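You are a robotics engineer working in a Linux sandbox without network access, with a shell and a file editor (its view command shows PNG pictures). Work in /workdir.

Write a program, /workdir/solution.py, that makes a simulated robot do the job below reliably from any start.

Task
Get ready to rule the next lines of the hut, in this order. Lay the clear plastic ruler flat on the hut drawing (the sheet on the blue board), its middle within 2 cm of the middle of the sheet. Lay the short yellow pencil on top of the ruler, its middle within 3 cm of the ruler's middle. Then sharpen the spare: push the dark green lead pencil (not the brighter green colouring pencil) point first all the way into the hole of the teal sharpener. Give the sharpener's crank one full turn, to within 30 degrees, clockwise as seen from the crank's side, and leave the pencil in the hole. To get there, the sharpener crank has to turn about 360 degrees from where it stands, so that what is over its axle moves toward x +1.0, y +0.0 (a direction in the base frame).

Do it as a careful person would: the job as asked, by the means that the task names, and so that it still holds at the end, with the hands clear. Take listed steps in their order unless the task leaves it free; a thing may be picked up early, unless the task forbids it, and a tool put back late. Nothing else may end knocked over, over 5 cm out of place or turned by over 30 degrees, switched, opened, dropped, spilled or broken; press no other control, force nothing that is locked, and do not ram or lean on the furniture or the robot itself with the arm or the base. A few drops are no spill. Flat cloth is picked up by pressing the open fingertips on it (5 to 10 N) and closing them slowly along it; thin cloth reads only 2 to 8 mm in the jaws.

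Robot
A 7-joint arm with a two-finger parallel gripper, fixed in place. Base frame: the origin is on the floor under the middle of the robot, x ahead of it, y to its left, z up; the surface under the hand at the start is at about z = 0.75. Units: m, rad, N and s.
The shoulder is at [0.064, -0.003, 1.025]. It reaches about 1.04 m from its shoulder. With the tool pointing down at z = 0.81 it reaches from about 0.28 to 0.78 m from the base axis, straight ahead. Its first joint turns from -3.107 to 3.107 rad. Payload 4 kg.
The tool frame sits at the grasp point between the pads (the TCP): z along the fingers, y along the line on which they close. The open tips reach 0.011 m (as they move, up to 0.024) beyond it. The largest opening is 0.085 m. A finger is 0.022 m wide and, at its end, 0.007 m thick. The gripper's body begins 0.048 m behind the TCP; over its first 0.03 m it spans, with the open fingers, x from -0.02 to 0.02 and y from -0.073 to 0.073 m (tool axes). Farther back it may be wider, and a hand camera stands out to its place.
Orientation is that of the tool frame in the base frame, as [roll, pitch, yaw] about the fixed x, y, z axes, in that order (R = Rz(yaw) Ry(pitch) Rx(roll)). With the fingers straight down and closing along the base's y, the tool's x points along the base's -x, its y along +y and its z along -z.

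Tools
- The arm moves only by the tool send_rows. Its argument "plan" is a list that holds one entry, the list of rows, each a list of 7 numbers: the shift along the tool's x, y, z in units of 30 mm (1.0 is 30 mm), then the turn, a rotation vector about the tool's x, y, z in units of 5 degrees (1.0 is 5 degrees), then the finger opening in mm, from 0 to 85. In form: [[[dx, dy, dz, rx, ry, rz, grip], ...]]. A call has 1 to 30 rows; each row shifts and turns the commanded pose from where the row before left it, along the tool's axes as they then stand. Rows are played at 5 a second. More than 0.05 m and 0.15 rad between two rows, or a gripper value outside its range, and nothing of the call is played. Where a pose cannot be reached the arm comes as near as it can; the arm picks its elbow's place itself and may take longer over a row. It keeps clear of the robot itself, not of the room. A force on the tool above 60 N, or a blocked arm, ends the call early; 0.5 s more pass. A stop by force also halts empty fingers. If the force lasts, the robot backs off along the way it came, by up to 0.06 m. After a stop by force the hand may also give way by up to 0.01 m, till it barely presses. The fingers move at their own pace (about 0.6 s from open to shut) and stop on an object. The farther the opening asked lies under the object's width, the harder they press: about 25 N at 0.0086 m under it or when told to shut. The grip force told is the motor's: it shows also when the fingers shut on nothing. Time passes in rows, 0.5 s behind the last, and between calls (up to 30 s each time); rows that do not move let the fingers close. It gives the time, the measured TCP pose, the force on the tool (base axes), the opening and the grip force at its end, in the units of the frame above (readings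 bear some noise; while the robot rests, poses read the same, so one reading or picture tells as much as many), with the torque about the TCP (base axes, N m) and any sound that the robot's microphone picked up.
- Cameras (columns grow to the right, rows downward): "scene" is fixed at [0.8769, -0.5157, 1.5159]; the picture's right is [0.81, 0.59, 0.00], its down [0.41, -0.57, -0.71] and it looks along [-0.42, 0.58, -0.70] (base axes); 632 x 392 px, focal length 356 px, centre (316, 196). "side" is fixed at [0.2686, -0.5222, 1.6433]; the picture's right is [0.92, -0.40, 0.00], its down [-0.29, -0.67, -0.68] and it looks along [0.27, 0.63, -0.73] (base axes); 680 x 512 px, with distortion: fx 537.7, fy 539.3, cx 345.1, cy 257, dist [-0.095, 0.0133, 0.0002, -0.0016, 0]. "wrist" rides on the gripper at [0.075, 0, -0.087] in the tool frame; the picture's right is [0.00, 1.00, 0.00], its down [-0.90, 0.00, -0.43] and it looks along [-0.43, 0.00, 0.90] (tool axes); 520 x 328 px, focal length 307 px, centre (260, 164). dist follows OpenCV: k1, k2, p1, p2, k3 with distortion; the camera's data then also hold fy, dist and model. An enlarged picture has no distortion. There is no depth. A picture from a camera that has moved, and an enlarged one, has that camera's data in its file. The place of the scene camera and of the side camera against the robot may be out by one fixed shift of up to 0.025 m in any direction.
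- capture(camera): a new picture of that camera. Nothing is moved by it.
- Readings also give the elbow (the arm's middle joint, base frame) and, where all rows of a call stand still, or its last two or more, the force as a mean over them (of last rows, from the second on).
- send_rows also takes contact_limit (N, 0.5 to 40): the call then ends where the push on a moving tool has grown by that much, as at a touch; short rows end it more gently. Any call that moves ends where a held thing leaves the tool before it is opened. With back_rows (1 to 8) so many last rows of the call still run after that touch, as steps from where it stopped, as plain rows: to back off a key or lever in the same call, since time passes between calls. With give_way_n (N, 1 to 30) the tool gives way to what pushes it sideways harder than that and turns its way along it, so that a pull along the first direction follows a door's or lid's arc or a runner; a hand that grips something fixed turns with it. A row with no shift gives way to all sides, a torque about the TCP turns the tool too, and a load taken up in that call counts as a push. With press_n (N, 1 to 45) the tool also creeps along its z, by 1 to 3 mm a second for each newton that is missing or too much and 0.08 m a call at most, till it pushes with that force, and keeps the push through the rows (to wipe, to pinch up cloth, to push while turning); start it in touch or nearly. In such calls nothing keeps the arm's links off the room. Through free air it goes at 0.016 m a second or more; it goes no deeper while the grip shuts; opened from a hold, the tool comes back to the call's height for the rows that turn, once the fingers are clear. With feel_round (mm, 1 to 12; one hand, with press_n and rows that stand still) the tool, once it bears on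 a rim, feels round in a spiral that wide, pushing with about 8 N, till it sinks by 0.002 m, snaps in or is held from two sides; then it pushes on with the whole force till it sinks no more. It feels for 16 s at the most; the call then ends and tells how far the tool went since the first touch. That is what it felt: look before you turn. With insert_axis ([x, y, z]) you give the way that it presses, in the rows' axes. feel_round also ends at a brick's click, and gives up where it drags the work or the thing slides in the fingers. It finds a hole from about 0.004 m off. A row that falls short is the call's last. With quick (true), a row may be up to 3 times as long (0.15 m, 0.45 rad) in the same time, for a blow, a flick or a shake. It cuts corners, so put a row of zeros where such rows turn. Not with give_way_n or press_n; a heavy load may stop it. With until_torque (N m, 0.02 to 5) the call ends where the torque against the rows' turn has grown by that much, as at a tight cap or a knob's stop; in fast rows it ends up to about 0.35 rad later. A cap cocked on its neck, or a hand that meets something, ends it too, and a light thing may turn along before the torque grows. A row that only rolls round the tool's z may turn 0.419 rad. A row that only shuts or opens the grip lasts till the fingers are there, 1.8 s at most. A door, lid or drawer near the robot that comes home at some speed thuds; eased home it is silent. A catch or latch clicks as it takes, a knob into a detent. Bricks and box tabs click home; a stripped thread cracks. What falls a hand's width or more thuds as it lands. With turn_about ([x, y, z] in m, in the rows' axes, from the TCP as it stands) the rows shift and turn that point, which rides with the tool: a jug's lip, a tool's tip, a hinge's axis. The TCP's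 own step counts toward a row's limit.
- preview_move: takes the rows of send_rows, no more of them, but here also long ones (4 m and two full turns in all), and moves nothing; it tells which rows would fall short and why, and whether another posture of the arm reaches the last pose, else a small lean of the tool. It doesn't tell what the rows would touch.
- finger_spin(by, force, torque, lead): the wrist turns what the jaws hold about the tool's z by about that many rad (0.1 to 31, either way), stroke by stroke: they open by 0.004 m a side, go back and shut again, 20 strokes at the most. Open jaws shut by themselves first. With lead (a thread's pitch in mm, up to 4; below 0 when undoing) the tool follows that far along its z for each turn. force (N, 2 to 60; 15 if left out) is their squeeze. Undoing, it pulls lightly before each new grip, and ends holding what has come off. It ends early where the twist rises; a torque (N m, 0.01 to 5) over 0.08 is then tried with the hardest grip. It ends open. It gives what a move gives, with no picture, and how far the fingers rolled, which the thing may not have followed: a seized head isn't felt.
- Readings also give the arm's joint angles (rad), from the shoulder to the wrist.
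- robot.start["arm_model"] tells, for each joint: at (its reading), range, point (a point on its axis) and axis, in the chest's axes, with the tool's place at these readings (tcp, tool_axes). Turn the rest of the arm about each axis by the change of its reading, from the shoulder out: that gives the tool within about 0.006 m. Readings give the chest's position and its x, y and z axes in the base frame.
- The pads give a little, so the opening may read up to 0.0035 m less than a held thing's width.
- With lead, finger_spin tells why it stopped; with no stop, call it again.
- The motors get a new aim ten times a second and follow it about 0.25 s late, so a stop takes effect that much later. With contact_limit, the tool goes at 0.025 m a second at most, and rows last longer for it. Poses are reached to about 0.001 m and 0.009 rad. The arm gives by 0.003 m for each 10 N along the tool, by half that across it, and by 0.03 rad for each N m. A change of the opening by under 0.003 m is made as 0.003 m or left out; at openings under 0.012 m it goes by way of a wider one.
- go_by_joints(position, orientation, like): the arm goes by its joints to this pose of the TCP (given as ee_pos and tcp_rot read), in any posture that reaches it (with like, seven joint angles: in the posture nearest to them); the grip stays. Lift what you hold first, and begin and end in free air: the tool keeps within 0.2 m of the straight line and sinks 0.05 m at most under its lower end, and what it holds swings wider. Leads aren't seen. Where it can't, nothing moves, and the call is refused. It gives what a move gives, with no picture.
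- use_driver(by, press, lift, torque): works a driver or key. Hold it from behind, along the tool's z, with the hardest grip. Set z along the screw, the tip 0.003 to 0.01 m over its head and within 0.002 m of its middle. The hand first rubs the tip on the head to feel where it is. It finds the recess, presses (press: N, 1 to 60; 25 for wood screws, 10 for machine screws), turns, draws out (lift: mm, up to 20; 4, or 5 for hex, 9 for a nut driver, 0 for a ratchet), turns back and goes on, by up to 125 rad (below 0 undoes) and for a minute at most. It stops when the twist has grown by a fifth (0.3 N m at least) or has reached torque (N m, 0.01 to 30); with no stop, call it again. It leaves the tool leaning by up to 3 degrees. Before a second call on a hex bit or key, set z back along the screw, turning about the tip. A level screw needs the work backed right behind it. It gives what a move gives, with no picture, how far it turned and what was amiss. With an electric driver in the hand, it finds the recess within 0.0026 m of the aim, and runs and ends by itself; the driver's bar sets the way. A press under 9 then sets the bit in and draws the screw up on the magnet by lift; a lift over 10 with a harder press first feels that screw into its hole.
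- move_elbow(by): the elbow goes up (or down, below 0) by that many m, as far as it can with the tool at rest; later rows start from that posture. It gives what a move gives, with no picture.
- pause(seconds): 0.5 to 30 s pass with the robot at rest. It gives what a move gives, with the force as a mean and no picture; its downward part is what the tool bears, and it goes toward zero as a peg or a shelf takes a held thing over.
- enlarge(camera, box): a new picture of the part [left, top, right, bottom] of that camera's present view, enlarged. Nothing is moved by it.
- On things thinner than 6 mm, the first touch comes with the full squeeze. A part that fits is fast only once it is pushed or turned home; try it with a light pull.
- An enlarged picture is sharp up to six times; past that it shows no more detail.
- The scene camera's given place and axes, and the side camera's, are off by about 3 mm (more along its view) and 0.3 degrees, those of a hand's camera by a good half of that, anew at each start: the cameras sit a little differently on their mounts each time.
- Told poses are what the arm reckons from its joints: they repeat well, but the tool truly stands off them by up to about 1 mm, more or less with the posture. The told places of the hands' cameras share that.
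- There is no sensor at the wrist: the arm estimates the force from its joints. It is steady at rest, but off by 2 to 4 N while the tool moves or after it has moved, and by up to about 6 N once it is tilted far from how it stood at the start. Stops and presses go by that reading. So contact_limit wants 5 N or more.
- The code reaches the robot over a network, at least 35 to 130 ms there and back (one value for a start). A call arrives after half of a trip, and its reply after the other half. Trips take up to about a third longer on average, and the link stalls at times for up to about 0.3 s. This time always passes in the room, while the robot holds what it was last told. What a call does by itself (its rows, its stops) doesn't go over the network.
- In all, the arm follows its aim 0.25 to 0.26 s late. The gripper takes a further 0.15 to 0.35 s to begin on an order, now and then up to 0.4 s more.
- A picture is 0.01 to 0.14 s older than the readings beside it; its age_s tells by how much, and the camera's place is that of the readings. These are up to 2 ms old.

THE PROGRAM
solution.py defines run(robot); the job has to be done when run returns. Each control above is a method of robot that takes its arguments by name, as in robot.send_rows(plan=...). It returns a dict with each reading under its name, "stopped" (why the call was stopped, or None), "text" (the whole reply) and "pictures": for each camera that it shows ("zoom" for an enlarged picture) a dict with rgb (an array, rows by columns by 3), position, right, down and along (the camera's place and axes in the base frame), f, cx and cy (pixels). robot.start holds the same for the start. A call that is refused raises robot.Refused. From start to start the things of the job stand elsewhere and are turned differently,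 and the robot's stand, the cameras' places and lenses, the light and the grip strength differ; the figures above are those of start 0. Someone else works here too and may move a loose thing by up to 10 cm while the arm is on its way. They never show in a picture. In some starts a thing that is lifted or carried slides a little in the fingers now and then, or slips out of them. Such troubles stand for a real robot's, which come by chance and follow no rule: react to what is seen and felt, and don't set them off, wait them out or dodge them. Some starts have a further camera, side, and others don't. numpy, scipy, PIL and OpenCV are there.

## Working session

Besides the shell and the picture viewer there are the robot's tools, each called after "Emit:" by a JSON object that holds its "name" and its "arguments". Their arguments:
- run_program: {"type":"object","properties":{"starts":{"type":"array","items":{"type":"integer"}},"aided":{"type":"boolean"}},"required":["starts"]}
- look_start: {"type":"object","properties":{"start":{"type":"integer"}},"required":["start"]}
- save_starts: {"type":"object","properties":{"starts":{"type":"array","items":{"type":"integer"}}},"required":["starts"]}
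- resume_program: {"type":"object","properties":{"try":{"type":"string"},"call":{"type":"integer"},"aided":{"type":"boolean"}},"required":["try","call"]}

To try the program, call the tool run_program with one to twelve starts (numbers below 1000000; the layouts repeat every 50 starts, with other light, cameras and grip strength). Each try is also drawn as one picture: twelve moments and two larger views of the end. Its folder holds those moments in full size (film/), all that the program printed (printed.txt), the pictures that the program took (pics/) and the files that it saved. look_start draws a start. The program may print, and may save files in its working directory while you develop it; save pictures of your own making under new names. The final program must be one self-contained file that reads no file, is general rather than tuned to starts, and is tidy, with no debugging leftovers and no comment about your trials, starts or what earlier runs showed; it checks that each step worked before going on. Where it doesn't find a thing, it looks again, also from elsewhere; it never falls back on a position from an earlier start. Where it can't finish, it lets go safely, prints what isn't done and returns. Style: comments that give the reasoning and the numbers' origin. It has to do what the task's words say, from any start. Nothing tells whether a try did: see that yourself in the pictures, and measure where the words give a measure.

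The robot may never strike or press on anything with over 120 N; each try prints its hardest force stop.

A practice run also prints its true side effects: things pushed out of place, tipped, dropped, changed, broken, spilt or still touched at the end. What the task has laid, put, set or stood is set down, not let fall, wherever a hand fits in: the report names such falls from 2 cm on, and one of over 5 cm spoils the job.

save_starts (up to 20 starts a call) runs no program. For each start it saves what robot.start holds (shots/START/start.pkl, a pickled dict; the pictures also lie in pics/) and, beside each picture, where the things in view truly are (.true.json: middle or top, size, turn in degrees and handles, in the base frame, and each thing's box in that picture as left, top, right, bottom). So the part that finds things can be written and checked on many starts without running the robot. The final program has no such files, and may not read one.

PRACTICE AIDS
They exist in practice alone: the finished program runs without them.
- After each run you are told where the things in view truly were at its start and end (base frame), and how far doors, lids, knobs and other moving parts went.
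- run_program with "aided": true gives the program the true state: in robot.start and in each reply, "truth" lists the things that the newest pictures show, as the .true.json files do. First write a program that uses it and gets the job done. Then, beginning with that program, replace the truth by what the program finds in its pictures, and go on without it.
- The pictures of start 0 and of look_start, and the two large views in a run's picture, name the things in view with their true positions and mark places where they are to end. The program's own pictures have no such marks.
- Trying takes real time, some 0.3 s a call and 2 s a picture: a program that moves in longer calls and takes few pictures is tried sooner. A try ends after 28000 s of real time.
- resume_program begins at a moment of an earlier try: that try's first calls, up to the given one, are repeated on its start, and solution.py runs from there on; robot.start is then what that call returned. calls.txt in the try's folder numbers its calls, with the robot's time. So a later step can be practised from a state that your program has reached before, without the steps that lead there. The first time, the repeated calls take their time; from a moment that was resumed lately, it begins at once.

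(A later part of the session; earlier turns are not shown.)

Emit:
{"name": "run_program", "arguments": {"starts": [889766,18881,458253,251427,583352,375805,517459,292856,231104,833211,692637,124920]}}

```text
start 889766: the program ran to its end; ended at 242 s after 147 calls; force stops 0; side effects: none; picture: runs/043_start889766/film.png
truly, at the start (base frame, m): clear ruler middle [0.321, 0.069, 0.751], turned 0.0 degrees; green writing pad top [0.61, 0.398, 0.763], turned -90.0 degrees; short yellow pencil middle [0.289, 0.56, 0.754], turned -90.0 degrees; green soft lead pencil middle [0.458, 0.045, 0.754], turned -61.0 degrees; hole of the pencil sharpener top [0.6, -0.296, 0.824], turned -90.0 degrees; sharpener crank middle [0.6, -0.347, 0.8], turned to 0.0 degrees (shut 0.0, open 360.0); white eraser middle [0.53, 0.145, 0.756], turned -65.0 degrees; lamp shade middle [0.634, 0.442, 1.272], turned to -0.0 degrees (shut -50.0, open 50.0); drawing of the hut middle [0.605, 0.4, 0.763], its own corners [[0.71, 0.251, 0.763], [0.71, 0.548, 0.763], [0.5, 0.548, 0.763], [0.5, 0.251, 0.763]], 100% lying open; green writing pad middle [0.61, 0.398, 0.761], turned 93.0 degrees; blue lap board middle [0.618, 0.399, 0.755], turned 91.0 degrees; protractor middle [0.636, 0.097, 0.751], turned -98.0 degrees; even-sided set square middle [0.633, -0.036, 0.751], turned -86.0 degrees; red coloured pencil middle [0.735, 0.019, 0.758], turned 89.0 degrees
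truly, at the end (base frame, m): clear ruler middle [0.604, 0.401, 0.764], turned 0.0 degrees; green writing pad top [0.61, 0.398, 0.763], turned -90.0 degrees; short yellow pencil middle [0.602, 0.401, 0.768], turned -179.0 degrees; green soft lead pencil middle [0.601, -0.221, 0.821], turned -91.0 degrees; hole of the pencil sharpener top [0.6, -0.296, 0.824], turned -90.0 degrees; sharpener crank middle [0.598, -0.347, 0.8], turned to 363.9 degrees (shut 0.0, open 360.0); long set square middle [0.549, -0.166, 0.751], turned -86.0 degrees; shavings drawer middle [0.6, -0.286, 0.768], slid to 0.0 (shut 0.0, open 0.05); even-sided set square middle [0.633, -0.036, 0.751], turned -86.0 degrees; green wax crayon middle [0.783, -0.186, 0.759], turned 0.0 degrees; red wax crayon middle [0.783, -0.14, 0.759], turned -2.0 degrees; yellow wax crayon middle [0.787, -0.163, 0.759], turned 2.0 degrees; blue wax crayon middle [0.787, -0.209, 0.759], turned -2.0 degrees; brown wax crayon middle [0.783, -0.232, 0.759], turned 2.0 degrees; orange crayon tray middle [0.785, -0.2, 0.757], turned -90.0 degrees; pink wax crayon middle [0.787, -0.255, 0.759], turned 0.0 degrees
truly, parts that move: sharpener crank turns from 0 (shut) to 360 (open) degrees: 0 at the start, -1.7 to 363.9 on the way, 363.9 at the end; lamp shade turns from -50 (shut) to 50 (open) degrees: -0 at the start, -0 to -0 on the way, -0 at the end; shavings drawer slides from 0 (shut) to 50 (open) mm: 0 at the start, 0 to 0 on the way, 0 at the end; ink pad lid turns from 0 (shut) to 170 (open) degrees: 170 at the start, 170 to 170 on the way, 170 at the end
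Done. The ruler lies 0 mm from the sheet's middle and the yellow pencil 4 mm from the ruler's; the green pencil is all the way in and the crank has turned 363 degrees.

start 18881: the program ran to its end; ended at 256 s after 146 calls; force stops 0; side effects: none; picture: runs/043_start18881/film.png
truly, at the start (base frame, m): clear ruler middle [0.383, 0.35, 0.751], turned 0.0 degrees; green writing pad top [0.61, 0.498, 0.763], turned -90.0 degrees; short yellow pencil middle [0.275, 0.71, 0.754], turned -90.0 degrees; green soft lead pencil middle [0.292, 0.191, 0.754], turned -110.0 degrees; hole of the pencil sharpener top [0.6, -0.196, 0.824], turned -90.0 degrees; sharpener crank middle [0.6, -0.247, 0.8], turned to 0.0 degrees (shut 0.0, open 360.0); white eraser middle [0.53, 0.245, 0.756], turned -65.0 degrees
truly, at the end (base frame, m): clear ruler middle [0.609, 0.501, 0.764], turned 0.0 degrees; green writing pad top [0.61, 0.498, 0.763], turned -90.0 degrees; short yellow pencil middle [0.605, 0.501, 0.768], turned -180.0 degrees; green soft lead pencil middle [0.6, -0.121, 0.821], turned -89.0 degrees; hole of the pencil sharpener top [0.6, -0.196, 0.824], turned -90.0 degrees; sharpener crank middle [0.598, -0.247, 0.8], turned to 364.1 degrees (shut 0.0, open 360.0); long set square middle [0.549, -0.066, 0.751], turned -86.0 degrees; shavings drawer middle [0.6, -0.186, 0.768], slid to 0.0 (shut 0.0, open 0.05); even-sided set square middle [0.633, 0.064, 0.751], turned -86.0 degrees; green wax crayon middle [0.783, -0.086, 0.759], turned 0.0 degrees; red wax crayon middle [0.783, -0.04, 0.759], turned -2.0 degrees; yellow wax crayon middle [0.787, -0.063, 0.759], turned 2.0 degrees; blue wax crayon middle [0.787, -0.109, 0.759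], turned -2.0 degrees; brown wax crayon middle [0.783, -0.132, 0.759], turned 2.0 degrees; orange crayon tray middle [0.785, -0.1, 0.757], turned -90.0 degrees; pink wax crayon middle [0.787, -0.155, 0.759], turned 0.0 degrees
truly, parts that move: sharpener crank turns from 0 (shut) to 360 (open) degrees: 0 at the start, -0.6 to 364.1 on the way, 364.1 at the end; lamp shade turns from -50 (shut) to 50 (open) degrees: -0 at the start, -0 to -0 on the way, -0 at the end; shavings drawer slides from 0 (shut) to 50 (open) mm: 0 at the start, 0 to 0 on the way, 0 at the end; ink pad lid turns from 0 (shut) to 170 (open) degrees: 170 at the start, 170 to 170 on the way, 170 at the end; watercolour box lid turns from 0 (shut) to 115 (open) degrees: 115 at the start, 115 to 115 on the way, 115 at the end
Done. The ruler lies 4 mm from the sheet's middle and the yellow pencil 4 mm from the ruler's; the green pencil is all the way in and the crank has turned 366 degrees.

start 458253: the program ran to its end; ended at 266 s after 151 calls; force stops 0; side effects: none; picture: runs/043_start458253/film.png
truly, at the start (base frame, m): clear ruler middle [0.356, 0.345, 0.751], turned 0.0 degrees; green writing pad top [0.61, 0.548, 0.763], turned -90.0 degrees; short yellow pencil middle [0.27, 0.511, 0.754], turned -90.0 degrees; green soft lead pencil middle [0.511, 0.166, 0.754], turned -53.0 degrees; hole of the pencil sharpener top [0.6, -0.146, 0.824], turned -90.0 degrees; sharpener crank middle [0.6, -0.197, 0.8], turned to 0.0 degrees (shut 0.0, open 360.0); long set square middle [0.549, -0.016, 0.751], turned -86.0 degrees; shavings drawer middle [0.6, -0.136, 0.768], slid to 0.0 (shut 0.0, open 0.05); even-sided set square middle [0.633, 0.114, 0.751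], turned -86.0 degrees
truly, at the end (base frame, m): clear ruler middle [0.606, 0.548, 0.764], turned 1.0 degrees; green writing pad top [0.61, 0.548, 0.763], turned -90.0 degrees; short yellow pencil middle [0.609, 0.551, 0.768], turned 1.0 degrees; green soft lead pencil middle [0.6, -0.071, 0.821], turned -90.0 degrees; hole of the pencil sharpener top [0.6, -0.146, 0.824], turned -90.0 degrees; sharpener crank middle [0.599, -0.197, 0.8], turned to 362.7 degrees (shut 0.0, open 360.0); long set square middle [0.549, -0.016, 0.751], turned -86.0 degrees; shavings drawer middle [0.6, -0.136, 0.768], slid to 0.0 (shut 0.0, open 0.05); even-sided set square middle [0.633, 0.114, 0.751], turned -86.0 degrees; green wax crayon middle [0.783, -0.036, 0.759], turned 0.0 degrees; red wax crayon middle [0.783, 0.01, 0.759], turned -2.0 degrees; yellow wax crayon middle [0.787, -0.013, 0.759], turned 2.0 degrees; brown wax crayon middle [0.783, -0.082, 0.759], turned 2.0 degrees; blue wax crayon middle [0.787, -0.059, 0.759], turned -2.0 degrees; orange crayon tray middle [0.785, -0.05, 0.757], turned -90.0 degrees; pink wax crayon middle [0.787, -0.105, 0.759], turned 0.0 degrees
truly, parts that move: sharpener crank turns from 0 (shut) to 360 (open) degrees: 0 at the start, -2.4 to 362.7 on the way, 362.7 at the end; shavings drawer slides from 0 (shut) to 50 (open) mm: 0 at the start, 0 to 0 on the way, 0 at the end; ink pad lid turns from 0 (shut) to 170 (open) degrees: 170 at the start, 170 to 170 on the way, 170 at the end
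Done. The ruler lies 1 mm from the sheet's middle and the yellow pencil 3 mm from the ruler's; the green pencil is all the way in and the crank has turned 366 degrees.

start 251427: the program ran to its end; ended at 243 s after 135 calls; force stops 0; side effects: none; picture: runs/043_start251427/film.png
truly, at the start (base frame, m): clear ruler middle [0.336, 0.41, 0.751], turned 0.0 degrees; green writing pad top [0.61, 0.548, 0.763], turned -90.0 degrees; short yellow pencil middle [0.37, 0.633, 0.754], turned -90.0 degrees; green soft lead pencil middle [0.314, -0.003, 0.754], turned -165.0 degrees; hole of the pencil sharpener top [0.6, -0.146, 0.824], turned -90.0 degrees; sharpener crank middle [0.6, -0.197, 0.8], turned to 0.0 degrees (shut 0.0, open 360.0)
truly, at the end (base frame, m): clear ruler middle [0.608, 0.549, 0.764], turned 1.0 degrees; green writing pad top [0.61, 0.548, 0.763], turned -90.0 degrees; short yellow pencil middle [0.606, 0.548, 0.768], turned -178.0 degrees; green soft lead pencil middle [0.6, -0.071, 0.821], turned -91.0 degrees; hole of the pencil sharpener top [0.6, -0.146, 0.824], turned -90.0 degrees; sharpener crank middle [0.601, -0.197, 0.8], turned to 357.7 degrees (shut 0.0, open 360.0); long set square middle [0.549, -0.016, 0.751], turned -86.0 degrees; shavings drawer middle [0.6, -0.136, 0.768], slid to 0.0 (shut 0.0, open 0.05); even-sided set square middle [0.633, 0.114, 0.751], turned -86.0 degrees; green wax crayon middle [0.783, -0.036, 0.759], turned 0.0 degrees; red wax crayon middle [0.783, 0.01, 0.759], turned -2.0 degrees; brown wax crayon middle [0.783, -0.082, 0.759], turned 2.0 degrees; yellow wax crayon middle [0.787, -0.013, 0.759], turned 2.0 degrees; blue wax crayon middle [0.787, -0.059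, 0.759], turned -2.0 degrees; orange crayon tray middle [0.785, -0.05, 0.757], turned -90.0 degrees; pink wax crayon middle [0.787, -0.105, 0.759], turned 0.0 degrees
truly, parts that move: sharpener crank turns from 0 (shut) to 360 (open) degrees: 0 at the start, -4 to 357.7 on the way, 357.7 at the end; lamp shade turns from -50 (shut) to 50 (open) degrees: -0 at the start, -0 to -0 on the way, -0 at the end; shavings drawer slides from 0 (shut) to 50 (open) mm: 0 at the start, 0 to 0 on the way, 0 at the end; ink pad lid turns from 0 (shut) to 170 (open) degrees: 170 at the start, 170 to 170 on the way, 170 at the end
Done. The ruler lies 5 mm from the sheet's middle and the yellow pencil 5 mm from the ruler's; the green pencil is all the way in and the crank has turned 360 degrees.

start 583352: the program ran to its end; ended at 250 s after 145 calls; force stops 0; side effects: none; picture: runs/043_start583352/film.png
truly, at the start (base frame, m): clear ruler middle [0.399, 0.182, 0.751], turned 0.0 degrees; green writing pad top [0.66, 0.548, 0.763], turned -90.0 degrees; short yellow pencil middle [0.377, 0.524, 0.754], turned -90.0 degrees; green soft lead pencil middle [0.455, -0.078, 0.754], turned 104.0 degrees; hole of the pencil sharpener top [0.65, -0.146, 0.824], turned -90.0 degrees; sharpener crank middle [0.65, -0.197, 0.8], turned to 0.0 degrees (shut 0.0, open 360.0); white eraser middle [0.58, 0.295, 0.756], turned -65.0 degrees
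truly, at the end (base frame, m): clear ruler middle [0.654, 0.55, 0.764], turned -1.0 degrees; green writing pad top [0.66, 0.548, 0.763], turned -90.0 degrees; short yellow pencil middle [0.651, 0.551, 0.768], turned 179.0 degrees; green soft lead pencil middle [0.65, -0.071, 0.821], turned -90.0 degrees; hole of the pencil sharpener top [0.65, -0.146, 0.824], turned -90.0 degrees; sharpener crank middle [0.648, -0.197, 0.8], turned to 364.3 degrees (shut 0.0, open 360.0); long set square middle [0.599, -0.016, 0.751], turned -86.0 degrees; shavings drawer middle [0.65, -0.136, 0.768], slid to 0.0 (shut 0.0, open 0.05); even-sided set square middle [0.683, 0.114, 0.751], turned -86.0 degrees; green wax crayon middle [0.833, -0.036, 0.759], turned 0.0 degrees; red wax crayon middle [0.833, 0.01, 0.759], turned -2.0 degrees; brown wax crayon middle [0.833, -0.082, 0.759], turned 2.0 degrees; yellow wax crayon middle [0.837, -0.013, 0.759], turned 2.0 degrees; blue wax crayon middle [0.837, -0.059, 0.759], turned -2.0 degrees; orange crayon tray middle [0.835, -0.05, 0.757], turned -90.0 degrees; pink wax crayon middle [0.837, -0.105, 0.759], turned 0.0 degrees
truly, parts that move: sharpener crank turns from 0 (shut) to 360 (open) degrees: 0 at the start, 0 to 364.3 on the way, 364.3 at the end; shavings drawer slides from 0 (shut) to 50 (open) mm: 0 at the start, 0 to 0 on the way, 0 at the end; ink pad lid turns from 0 (shut) to 170 (open) degrees: 170 at the start, 170 to 170 on the way, 170 at the end; lamp shade turns from -50 (shut) to 50 (open) degrees: -0 at the start, -0 to -0 on the way, -0 at the end
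Done. The ruler lies 1 mm from the sheet's middle and the yellow pencil 5 mm from the ruler's; the green pencil is all the way in and the crank has turned 366 degrees.

start 375805: the program ran to its end; ended at 239 s after 141 calls; force stops 0; side effects: none; picture: runs/043_start375805/film.png
truly, at the start (base frame, m): clear ruler middle [0.29, 0.124, 0.751], turned 0.0 degrees; green writing pad top [0.61, 0.448, 0.763], turned -90.0 degrees; short yellow pencil middle [0.283, 0.581, 0.754], turned -90.0 degrees; green soft lead pencil middle [0.467, 0.01, 0.754], turned 19.0 degrees; hole of the pencil sharpener top [0.6, -0.246, 0.824], turned -90.0 degrees; sharpener crank middle [0.6, -0.297, 0.8], turned to 0.0 degrees (shut 0.0, open 360.0); long set square middle [0.549, -0.116, 0.751], turned -86.0 degrees; shavings drawer middle [0.6, -0.236, 0.768], slid to 0.0 (shut 0.0, open 0.05); even-sided set square middle [0.633, 0.015, 0.751], turned -86.0 degrees
truly, at the end (base frame, m): clear ruler middle [0.602, 0.451, 0.764], turned 1.0 degrees; green writing pad top [0.61, 0.448, 0.763], turned -90.0 degrees; short yellow pencil middle [0.602, 0.45, 0.768], turned -179.0 degrees; green soft lead pencil middle [0.601, -0.171, 0.821], turned -91.0 degrees; hole of the pencil sharpener top [0.6, -0.246, 0.824], turned -90.0 degrees; sharpener crank middle [0.598, -0.297, 0.8], turned to 364.5 degrees (shut 0.0, open 360.0); long set square middle [0.549, -0.116, 0.751], turned -86.0 degrees; shavings drawer middle [0.6, -0.236, 0.768], slid to 0.0 (shut 0.0, open 0.05); even-sided set square middle [0.633, 0.015, 0.751], turned -86.0 degrees; green wax crayon middle [0.783, -0.136, 0.759], turned 0.0 degrees; red wax crayon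 middle [0.783, -0.09, 0.759], turned -2.0 degrees; yellow wax crayon middle [0.787, -0.113, 0.759], turned 2.0 degrees; blue wax crayon middle [0.787, -0.159, 0.759], turned -2.0 degrees; brown wax crayon middle [0.783, -0.182, 0.759], turned 2.0 degrees; orange crayon tray middle [0.785, -0.15, 0.757], turned -90.0 degrees; pink wax crayon middle [0.787, -0.205, 0.759], turned 0.0 degrees
truly, parts that move: sharpener crank turns from 0 (shut) to 360 (open) degrees: 0 at the start, 0 to 364.9 on the way, 364.5 at the end; shavings drawer slides from 0 (shut) to 50 (open) mm: 0 at the start, 0 to 0 on the way, 0 at the end; lamp shade turns from -50 (shut) to 50 (open) degrees: -0 at the start, -0 to -0 on the way, -0 at the end; ink pad lid turns from 0 (shut) to 170 (open) degrees: 170 at the start, 170 to 170 on the way, 170 at the end
Done. The ruler lies 4 mm from the sheet's middle and the yellow pencil 7 mm from the ruler's; the green pencil is all the way in and the crank has turned 363 degrees.

start 517459: the program ran to its end; ended at 223 s after 133 calls; force stops 0; side effects: none; picture: runs/043_start517459/film.png
truly, at the start (base frame, m): clear ruler middle [0.52, 0.061, 0.751], turned -45.0 degrees; green writing pad top [0.924, -0.008, 0.763], turned -135.0 degrees; short yellow pencil middle [0.718, 0.214, 0.754], turned -135.0 degrees; green soft lead pencil middle [0.442, -0.209, 0.754], turned -126.0 degrees; hole of the pencil sharpener top [0.427, -0.492, 0.824], turned -135.0 degrees; sharpener crank middle [0.391, -0.528, 0.8], turned to 0.0 degrees (shut 0.0, open 360.0)
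truly, at the end (base frame, m): clear ruler middle [0.923, 0.002, 0.764], turned 1.0 degrees; green writing pad top [0.924, -0.008, 0.763], turned -135.0 degrees; short yellow pencil middle [0.92, -0.002, 0.768], turned -180.0 degrees; green soft lead pencil middle [0.48, -0.438, 0.821], turned -134.0 degrees; hole of the pencil sharpener top [0.427, -0.492, 0.824], turned -135.0 degrees; sharpener crank middle [0.389, -0.526, 0.8], turned to 365.8 degrees (shut 0.0, open 360.0); long set square middle [0.483, -0.364, 0.751], turned -131.0 degrees; shavings drawer middle [0.434, -0.485, 0.768], slid to 0.0 (shut 0.0, open 0.05); even-sided set square middle [0.635, -0.331, 0.751], turned -131.0 degrees; green wax crayon middle [0.634, -0.544, 0.759], turned -45.0 degrees; brown wax crayon middle [0.602, -0.576, 0.759], turned -43.0 degrees; blue wax crayon middle [0.621, -0.563, 0.759], turned -47.0 degrees; red wax crayon middle [0.667, -0.511, 0.759], turned -47.0 degrees; yellow wax crayon middle [0.653, -0.53, 0.759], turned -43.0 degrees; orange crayon tray middle [0.626, -0.555, 0.757], turned -135.0 degrees; pink wax crayon middle [0.588, -0.595, 0.759], turned -45.0 degrees
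truly, parts that move: sharpener crank turns from 0 (shut) to 360 (open) degrees: 0 at the start, 0 to 365.9 on the way, 365.8 at the end; shavings drawer slides from 0 (shut) to 50 (open) mm: 0 at the start, 0 to 0 on the way, 0 at the end; lamp shade turns from -50 (shut) to 50 (open) degrees: -0 at the start, -0 to -0 on the way, -0 at the end
Done. The ruler lies 4 mm from the sheet's middle and the yellow pencil 5 mm from the ruler's; the green pencil is all the way in and the crank has turned 366 degrees.

start 292856: the program ran to its end; ended at 215 s after 131 calls; force stops 0; side effects: none; picture: runs/043_start292856/film.png
truly, at the start (base frame, m): clear ruler middle [0.342, 0.417, 0.751], turned 0.0 degrees; green writing pad top [0.61, 0.398, 0.763], turned -90.0 degrees; short yellow pencil middle [0.236, 0.53, 0.754], turned -90.0 degrees; green soft lead pencil middle [0.345, -0.243, 0.754], turned -135.0 degrees; hole of the pencil sharpener top [0.6, -0.296, 0.824], turned -90.0 degrees; sharpener crank middle [0.6, -0.347, 0.8], turned to 0.0 degrees (shut 0.0, open 360.0); shavings drawer middle [0.6, -0.286, 0.768], slid to 0.0 (shut 0.0, open 0.05); long set square middle [0.549, -0.166, 0.751], turned -86.0 degrees; even-sided set square middle [0.633, -0.036, 0.751], turned -86.0 degrees; brown wax crayon middle [0.783, -0.232, 0.759], turned 2.0 degrees; pink wax crayon middle [0.787, -0.255, 0.759], turned 0.0 degrees; green wax crayon middle [0.783, -0.186, 0.759], turned 0.0 degrees; blue wax crayon middle [0.787, -0.209, 0.759], turned -2.0 degrees; yellow wax crayon middle [0.787, -0.163, 0.759], turned 2.0 degrees; orange crayon tray middle [0.785, -0.2, 0.757], turned -90.0 degrees; red wax crayon middle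 [0.783, -0.14, 0.759], turned -2.0 degrees
truly, at the end (base frame, m): clear ruler middle [0.606, 0.399, 0.764], turned 1.0 degrees; green writing pad top [0.61, 0.398, 0.763], turned -90.0 degrees; short yellow pencil middle [0.602, 0.4, 0.768], turned -179.0 degrees; green soft lead pencil middle [0.599, -0.221, 0.821], turned -89.0 degrees; hole of the pencil sharpener top [0.6, -0.296, 0.824], turned -90.0 degrees; sharpener crank middle [0.598, -0.347, 0.8], turned to 364.1 degrees (shut 0.0, open 360.0); long set square middle [0.549, -0.166, 0.751], turned -86.0 degrees; shavings drawer middle [0.6, -0.286, 0.768], slid to 0.0 (shut 0.0, open 0.05); even-sided set square middle [0.633, -0.036, 0.751], turned -86.0 degrees; green wax crayon middle [0.783, -0.186, 0.759], turned 0.0 degrees; red wax crayon middle [0.783, -0.14, 0.759], turned -2.0 degrees; yellow wax crayon middle [0.787, -0.163, 0.759], turned 2.0 degrees; blue wax crayon middle [0.787, -0.209, 0.759], turned -2.0 degrees; brown wax crayon middle [0.783, -0.232, 0.759], turned 2.0 degrees; orange crayon tray middle [0.785, -0.2, 0.757], turned -90.0 degrees; pink wax crayon middle [0.787, -0.255, 0.759], turned 0.0 degrees
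truly, parts that move: sharpener crank turns from 0 (shut) to 360 (open) degrees: 0 at the start, 0 to 364.2 on the way, 364.1 at the end; shavings drawer slides from 0 (shut) to 50 (open) mm: 0 at the start, 0 to 0 on the way, 0 at the end; lamp shade turns from -50 (shut) to 50 (open) degrees: -0 at the start, -0 to -0 on the way, -0 at the end; ink pad lid turns from 0 (shut) to 170 (open) degrees: 170 at the start, 170 to 170 on the way, 170 at the end
Done. The ruler lies 2 mm from the sheet's middle and the yellow pencil 4 mm from the ruler's; the green pencil is all the way in and the crank has turned 363 degrees.

start 231104: the program ran to its end; ended at 260 s after 151 calls; force stops 0; side effects: none; picture: runs/043_start231104/film.png
truly, at the start (base frame, m): clear ruler middle [0.455, 0.423, 0.751], turned 0.0 degrees; green writing pad top [0.66, 0.548, 0.763], turned -90.0 degrees; short yellow pencil middle [0.256, 0.421, 0.754], turned -90.0 degrees; green soft lead pencil middle [0.307, 0.106, 0.754], turned 2.0 degrees; hole of the pencil sharpener top [0.65, -0.146, 0.824], turned -90.0 degrees; sharpener crank middle [0.65, -0.197, 0.8], turned to 0.0 degrees (shut 0.0, open 360.0); shavings drawer middle [0.65, -0.136, 0.768], slid to 0.0 (shut 0.0, open 0.05); long set square middle [0.599, -0.016, 0.751], turned -86.0 degrees
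truly, at the end (base frame, m): clear ruler middle [0.652, 0.552, 0.764], turned 0.0 degrees; green writing pad top [0.66, 0.548, 0.763], turned -90.0 degrees; short yellow pencil middle [0.652, 0.55, 0.769], turned 179.0 degrees; green soft lead pencil middle [0.651, -0.071, 0.821], turned -91.0 degrees; hole of the pencil sharpener top [0.65, -0.146, 0.824], turned -90.0 degrees; sharpener crank middle [0.65, -0.197, 0.8], turned to 360.5 degrees (shut 0.0, open 360.0); long set square middle [0.599, -0.016, 0.751], turned -86.0 degrees; shavings drawer middle [0.65, -0.136, 0.768], slid to 0.0 (shut 0.0, open 0.05); even-sided set square middle [0.683, 0.115, 0.751], turned -86.0 degrees; green wax crayon middle [0.833, -0.036, 0.759], turned 0.0 degrees; red wax crayon middle [0.833, 0.01, 0.759], turned -2.0 degrees; yellow wax crayon middle [0.837, -0.013, 0.759], turned 2.0 degrees; brown wax crayon middle [0.833, -0.082, 0.759], turned 2.0 degrees; blue wax crayon middle [0.837, -0.059, 0.759], turned -2.0 degrees; orange crayon tray middle [0.835, -0.05, 0.757], turned -90.0 degrees; pink wax crayon middle [0.837, -0.105, 0.759], turned 0.0 degrees
truly, parts that move: sharpener crank turns from 0 (shut) to 360 (open) degrees: 0 at the start, -3.8 to 360.7 on the way, 360.5 at the end; shavings drawer slides from 0 (shut) to 50 (open) mm: 0 at the start, 0 to 0 on the way, 0 at the end; ink pad lid turns from 0 (shut) to 170 (open) degrees: 170 at the start, 170 to 170 on the way, 170 at the end
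Done. The ruler lies 4 mm from the sheet's middle and the yellow pencil 8 mm from the ruler's; the green pencil is all the way in and the crank has turned 363 degrees.

start 833211: the program ran to its end; ended at 252 s after 145 calls; force stops 0; side effects: none; picture: runs/043_start833211/film.png
truly, at the start (base frame, m): clear ruler middle [0.466, 0.342, 0.751], turned 0.0 degrees; green writing pad top [0.66, 0.548, 0.763], turned -90.0 degrees; short yellow pencil middle [0.288, 0.554, 0.754], turned -90.0 degrees; green soft lead pencil middle [0.338, 0.071, 0.754], turned 81.0 degrees; hole of the pencil sharpener top [0.65, -0.146, 0.824], turned -90.0 degrees; sharpener crank middle [0.65, -0.197, 0.8], turned to 0.0 degrees (shut 0.0, open 360.0); long set square middle [0.599, -0.016, 0.751], turned -86.0 degrees; shavings drawer middle [0.65, -0.136, 0.768], slid to 0.0 (shut 0.0, open 0.05); even-sided set square middle [0.683, 0.114, 0.751], turned -86.0 degrees
truly, at the end (base frame, m): clear ruler middle [0.656, 0.55, 0.764], turned -1.0 degrees; green writing pad top [0.66, 0.548, 0.763], turned -90.0 degrees; short yellow pencil middle [0.652, 0.55, 0.768], turned 178.0 degrees; green soft lead pencil middle [0.65, -0.071, 0.821], turned -90.0 degrees; hole of the pencil sharpener top [0.65, -0.146, 0.824], turned -90.0 degrees; sharpener crank middle [0.648, -0.197, 0.8], turned to 364.2 degrees (shut 0.0, open 360.0); long set square middle [0.599, -0.016, 0.751], turned -86.0 degrees; shavings drawer middle [0.65, -0.136, 0.768], slid to 0.0 (shut 0.0, open 0.05); even-sided set square middle [0.683, 0.114, 0.751], turned -86.0 degrees; green wax crayon middle [0.833, -0.036, 0.759], turned 0.0 degrees; red wax crayon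 middle [0.833, 0.01, 0.759], turned -2.0 degrees; yellow wax crayon middle [0.837, -0.013, 0.759], turned 2.0 degrees; brown wax crayon middle [0.833, -0.082, 0.759], turned 2.0 degrees; blue wax crayon middle [0.837, -0.059, 0.759], turned -2.0 degrees; orange crayon tray middle [0.835, -0.05, 0.757], turned -90.0 degrees; pink wax crayon middle [0.837, -0.105, 0.759], turned 0.0 degrees
truly, parts that move: sharpener crank turns from 0 (shut) to 360 (open) degrees: 0 at the start, 0 to 364.2 on the way, 364.2 at the end; shavings drawer slides from 0 (shut) to 50 (open) mm: 0 at the start, 0 to 0 on the way, 0 at the end; ink pad lid turns from 0 (shut) to 170 (open) degrees: 170 at the start, 170 to 170 on the way, 170 at the end
Done. The ruler lies 3 mm from the sheet's middle and the yellow pencil 3 mm from the ruler's; the green pencil is all the way in and the crank has turned 363 degrees.

start 692637: the program ran to its end; ended at 236 s after 136 calls; force stops 0; side effects: none; picture: runs/043_start692637/film.png
truly, at the start (base frame, m): clear ruler middle [0.275, 0.27, 0.751], turned 0.0 degrees; green writing pad top [0.61, 0.498, 0.763], turned -90.0 degrees; short yellow pencil middle [0.206, 0.505, 0.754], turned -90.0 degrees; green soft lead pencil middle [0.351, -0.136, 0.754], turned -25.0 degrees; hole of the pencil sharpener top [0.6, -0.196, 0.824], turned -90.0 degrees; sharpener crank middle [0.6, -0.247, 0.8], turned to 0.0 degrees (shut 0.0, open 360.0); white eraser middle [0.53, 0.245, 0.756], turned -65.0 degrees; protractor middle [0.636, 0.197, 0.751], turned -98.0 degrees; lamp shade middle [0.634, 0.542, 1.272], turned to -0.0 degrees (shut -50.0, open 50.0); even-sided set square middle [0.633, 0.064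, 0.751], turned -86.0 degrees; drawing of the hut middle [0.605, 0.5, 0.763], its own corners [[0.71, 0.351, 0.763], [0.71, 0.648, 0.763], [0.5, 0.648, 0.763], [0.5, 0.351, 0.763]], 100% lying open; green writing pad middle [0.61, 0.498, 0.761], turned 93.0 degrees; blue lap board middle [0.618, 0.499, 0.755], turned 91.0 degrees; red coloured pencil middle [0.735, 0.119, 0.758], turned 89.0 degrees
truly, at the end (base frame, m): clear ruler middle [0.607, 0.5, 0.764], turned -1.0 degrees; green writing pad top [0.61, 0.498, 0.763], turned -90.0 degrees; short yellow pencil middle [0.609, 0.501, 0.768], turned 0.0 degrees; green soft lead pencil middle [0.601, -0.121, 0.821], turned -91.0 degrees; hole of the pencil sharpener top [0.6, -0.196, 0.824], turned -90.0 degrees; sharpener crank middle [0.599, -0.247, 0.8], turned to 362.2 degrees (shut 0.0, open 360.0); long set square middle [0.549, -0.066, 0.751], turned -86.0 degrees; shavings drawer middle [0.6, -0.186, 0.768], slid to 0.0 (shut 0.0, open 0.05); even-sided set square middle [0.633, 0.064, 0.751], turned -86.0 degrees; green wax crayon middle [0.783, -0.086, 0.759], turned 0.0 degrees; red wax crayon middle [0.783, -0.04, 0.759], turned -2.0 degrees; yellow wax crayon middle [0.787, -0.063, 0.759], turned 2.0 degrees; blue wax crayon middle [0.787, -0.109, 0.759], turned -2.0 degrees; brown wax crayon middle [0.783, -0.132, 0.759], turned 2.0 degrees; orange crayon tray middle [0.785, -0.1, 0.757], turned -90.0 degrees; pink wax crayon middle [0.787, -0.155, 0.759], turned 0.0 degrees
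truly, parts that move: sharpener crank turns from 0 (shut) to 360 (open) degrees: 0 at the start, -2.9 to 362.3 on the way, 362.2 at the end; lamp shade turns from -50 (shut) to 50 (open) degrees: -0 at the start, -0 to -0 on the way, -0 at the end; shavings drawer slides from 0 (shut) to 50 (open) mm: 0 at the start, 0 to 0 on the way, 0 at the end; ink pad lid turns from 0 (shut) to 170 (open) degrees: 170 at the start, 170 to 170 on the way, 170 at the end
Done. The ruler lies 1 mm from the sheet's middle and the yellow pencil 6 mm from the ruler's; the green pencil is all the way in and the crank has turned 363 degrees.

start 124920: the program ran to its end; ended at 236 s after 142 calls; force stops 0; side effects: none; picture: runs/043_start124920/film.png
truly, at the start (base frame, m): clear ruler middle [0.375, 0.627, 0.751], turned 0.0 degrees; green writing pad top [0.66, 0.548, 0.763], turned -90.0 degrees; short yellow pencil middle [0.457, 0.352, 0.754], turned -90.0 degrees; green soft lead pencil middle [0.369, 0.054, 0.754], turned 72.0 degrees; hole of the pencil sharpener top [0.65, -0.146, 0.824], turned -90.0 degrees; sharpener crank middle [0.65, -0.197, 0.8], turned to 0.0 degrees (shut 0.0, open 360.0); white eraser middle [0.58, 0.295, 0.756], turned -65.0 degrees
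truly, at the end (base frame, m): clear ruler middle [0.652, 0.552, 0.764], turned 0.0 degrees; green writing pad top [0.66, 0.548, 0.763], turned -90.0 degrees; short yellow pencil middle [0.651, 0.543, 0.769], turned -176.0 degrees; green soft lead pencil middle [0.65, -0.071, 0.821], turned -90.0 degrees; hole of the pencil sharpener top [0.65, -0.146, 0.824], turned -90.0 degrees; sharpener crank middle [0.65, -0.197, 0.8], turned to 359.8 degrees (shut 0.0, open 360.0); long set square middle [0.599, -0.016, 0.751], turned -86.0 degrees; shavings drawer middle [0.65, -0.136, 0.768], slid to 0.0 (shut 0.0, open 0.05); even-sided set square middle [0.683, 0.114, 0.751], turned -86.0 degrees; green wax crayon middle [0.833, -0.036, 0.759], turned 0.0 degrees; red wax crayon middle [0.833, 0.01, 0.759], turned -2.0 degrees; brown wax crayon middle [0.833, -0.082, 0.759], turned 2.0 degrees; yellow wax crayon middle [0.837, -0.013, 0.759], turned 2.0 degrees; blue wax crayon middle [0.837, -0.059, 0.759], turned -2.0 degrees; orange crayon tray middle [0.835, -0.05, 0.757], turned -90.0 degrees; pink wax crayon middle [0.837, -0.105, 0.759], turned 0.0 degrees
truly, parts that move: sharpener crank turns from 0 (shut) to 360 (open) degrees: 0 at the start, -1.6 to 359.9 on the way, 359.8 at the end; shavings drawer slides from 0 (shut) to 50 (open) mm: 0 at the start, 0 to 0 on the way, 0 at the end; ink pad lid turns from 0 (shut) to 170 (open) degrees: 170 at the start, 170 to 170 on the way, 170 at the end; lamp shade turns from -50 (shut) to 50 (open) degrees: -0 at the start, -0 to -0 on the way, -0 at the end
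Done. The ruler lies 4 mm from the sheet's middle and the yellow pencil 9 mm from the ruler's; the green pencil is all the way in and the crank has turned 360 degrees.
```

```bash
cd /workdir; ls runs/043_start18881; sed -n '40,46p' runs/043_start18881/calls.txt | cut -c1-220; grep -c "left the tool" runs/043*/calls.txt; grep -il "thud" runs/043*/calls.txt; cmp solution.py final_candidate.py && echo same
```

```text
calls.txt
film
film.png
pics
printed.txt
solution.py
40 68.3 s send_rows
41 70.7 s send_rows
42 70.7 s enlarge
43 76.0 s send_rows
44 76.9 s send_rows
45 77.0 s enlarge
46 79.4 s send_rows
runs/043_start124920/calls.txt:0
runs/043_start18881/calls.txt:0
runs/043_start231104/calls.txt:0
runs/043_start251427/calls.txt:0
runs/043_start292856/calls.txt:0
runs/043_start375805/calls.txt:0
runs/043_start458253/calls.txt:0
runs/043_start517459/calls.txt:0
runs/043_start583352/calls.txt:0
runs/043_start692637/calls.txt:0
runs/043_start833211/calls.txt:0
runs/043_start889766/calls.txt:0
same
```

View /workdir/runs/043_start458253/film.png

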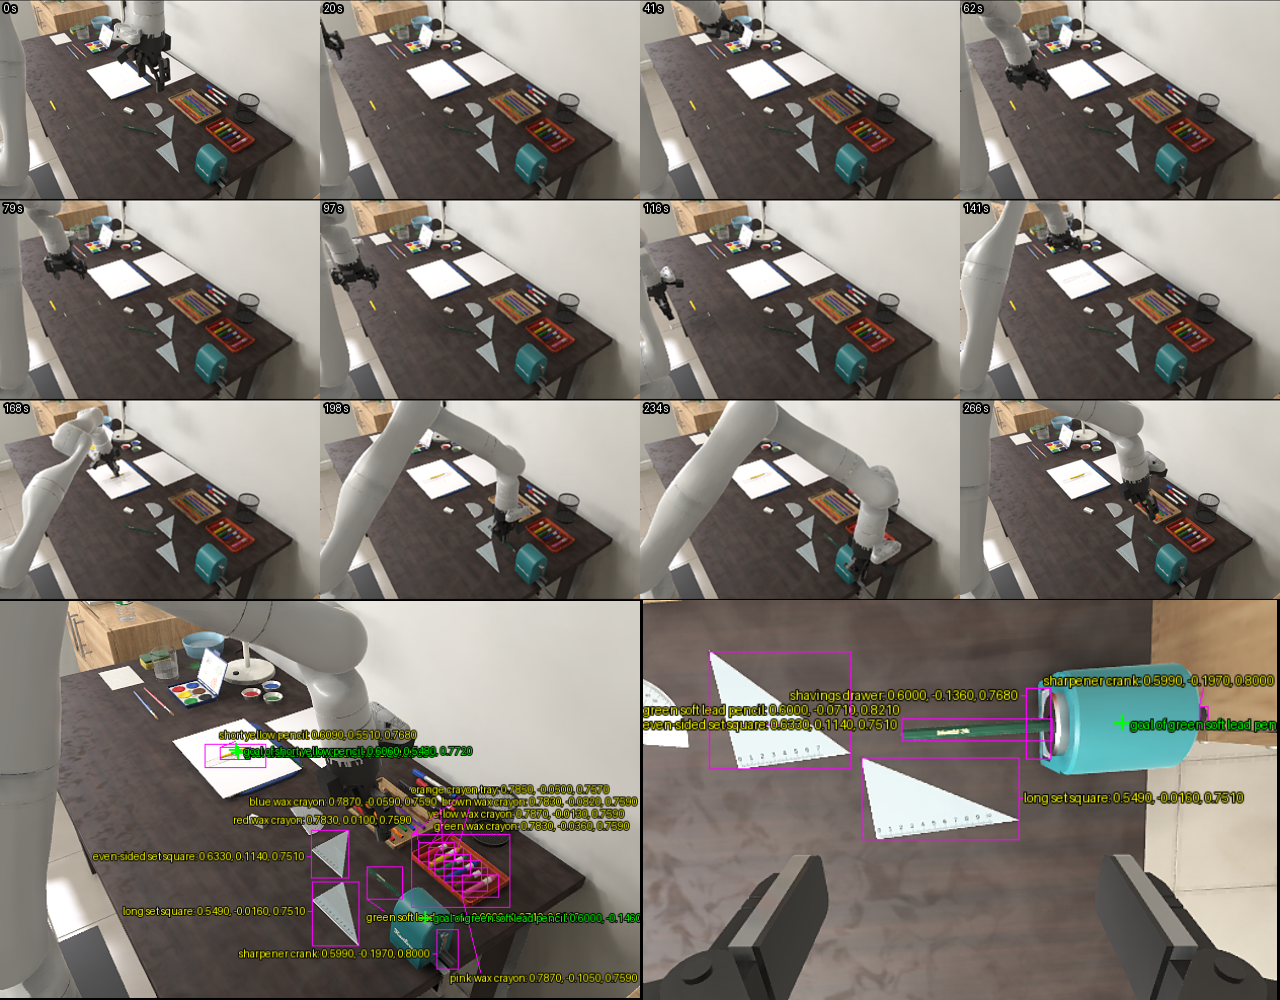

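```bash
cd /workdir; ls runs/043_start18881/pics | sed -n '1,2p;40,43p'; python - <<'EOF'
import glob,json,os,re
for r in ['runs/042_start343','runs/040_start325']+sorted(glob.glob('runs/043*')):
    calls=[l.split()[-1] for l in open(r+'/calls.txt') if re.match(r'\d+ ',l)]
    js=sorted(glob.glob(r+'/pics/*zoom*.json')); out=[]; k=0; n=0
    for c in calls:
        if c=='enlarge':
            d=json.load(open(js[k])); k+=1; z=d['position'][2]
            if k>15: out.append(f"{n}{'_' if z<0.96 else '^'}")
            n=0
        else: n+=1
    print(r[9:].ljust(12),' '.join(out))
EOF
```

```text
000_scene.json
000_scene.png
045_zoom.png
052_zoom.json
052_zoom.png
056_zoom.json
start343     1^ 2_ 5^ 2_ 10^ 1^ 1^ 1^ 1^ 2_ 15^ 1^ 1^ 1^ 1^ 2_ 4_ 7_ 6^ 1^ 14^ 1^ 1^ 1^ 1^
start325     1^ 2_ 5^ 2_ 13^ 1^ 1^ 3_ 12^ 1^ 1^ 2_ 4_ 4_ 6^ 1^ 14^ 1^ 1^ 1^ 1^
start124920  1^ 1^ 2_ 5^ 2_ 13^ 1^ 1^ 5_ 15^ 1^ 1^ 1^ 1^ 2_ 4_ 5_ 7^ 1^ 14^ 1^ 1^ 1^ 1^
start18881   1^ 2_ 5^ 2_ 5^ 2_ 14^ 1^ 1^ 3_ 14^ 1^ 1^ 1^ 2_ 4_ 5_ 6^ 1^ 16^ 1^ 1^ 1^ 1^
start231104  1^ 2_ 4^ 1^ 2_ 5^ 2_ 5^ 2_ 14^ 1^ 1^ 2_ 13^ 1^ 1^ 3_ 4_ 5_ 6^ 1^ 14^ 1^ 1^ 1^ 1^
start251427  1^ 2_ 5^ 2_ 13^ 1^ 1^ 2_ 14^ 1^ 1^ 2_ 4_ 7_ 6^ 1^ 16^ 1^ 1^ 1^ 1^
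start292856  1^ 2_ 5^ 2_ 12^ 1^ 1^ 2_ 13^ 1^ 1^ 2_ 4_ 4_ 6^ 1^ 16^ 1^ 1^ 1^ 1^
start375805  1^ 2_ 5^ 2_ 5^ 2_ 13^ 1^ 1^ 3_ 14^ 1^ 1^ 2_ 4_ 5_ 6^ 1^ 14^ 1^ 1^ 1^ 1^
start458253  1^ 2_ 4^ 1^ 2_ 5^ 2_ 5^ 3_ 13^ 1^ 1^ 2_ 13^ 1^ 1^ 3_ 4_ 5_ 6^ 1^ 14^ 1^ 1^ 1^ 1^
start517459  2^ 2_ 5^ 2_ 13^ 1^ 1^ 2_ 13^ 2^ 1^ 2_ 5_ 5_ 6^ 1^ 14^ 1^ 1^ 1^ 1^
start583352  1^ 1^ 2_ 5^ 2_ 5^ 2_ 13^ 1^ 1^ 2_ 15^ 1^ 1^ 2_ 4_ 7_ 6^ 1^ 14^ 1^ 1^ 1^ 1^
start692637  1^ 2_ 5^ 2_ 13^ 1^ 1^ 2_ 14^ 1^ 1^ 2_ 4_ 7_ 7^ 1^ 15^ 2^ 1^ 1^ 1^
start833211  1^ 2_ 5^ 2_ 5^ 2_ 14^ 1^ 1^ 2_ 13^ 1^ 1^ 1^ 1^ 2_ 4_ 6_ 6^ 1^ 14^ 1^ 1^ 1^ 1^
start889766  1^ 2_ 5^ 2_ 5^ 2_ 15^ 1^ 1^ 2_ 13^ 1^ 1^ 1^ 1^ 2_ 4_ 5_ 6^ 1^ 15^ 2^ 1^ 1^ 1^
```

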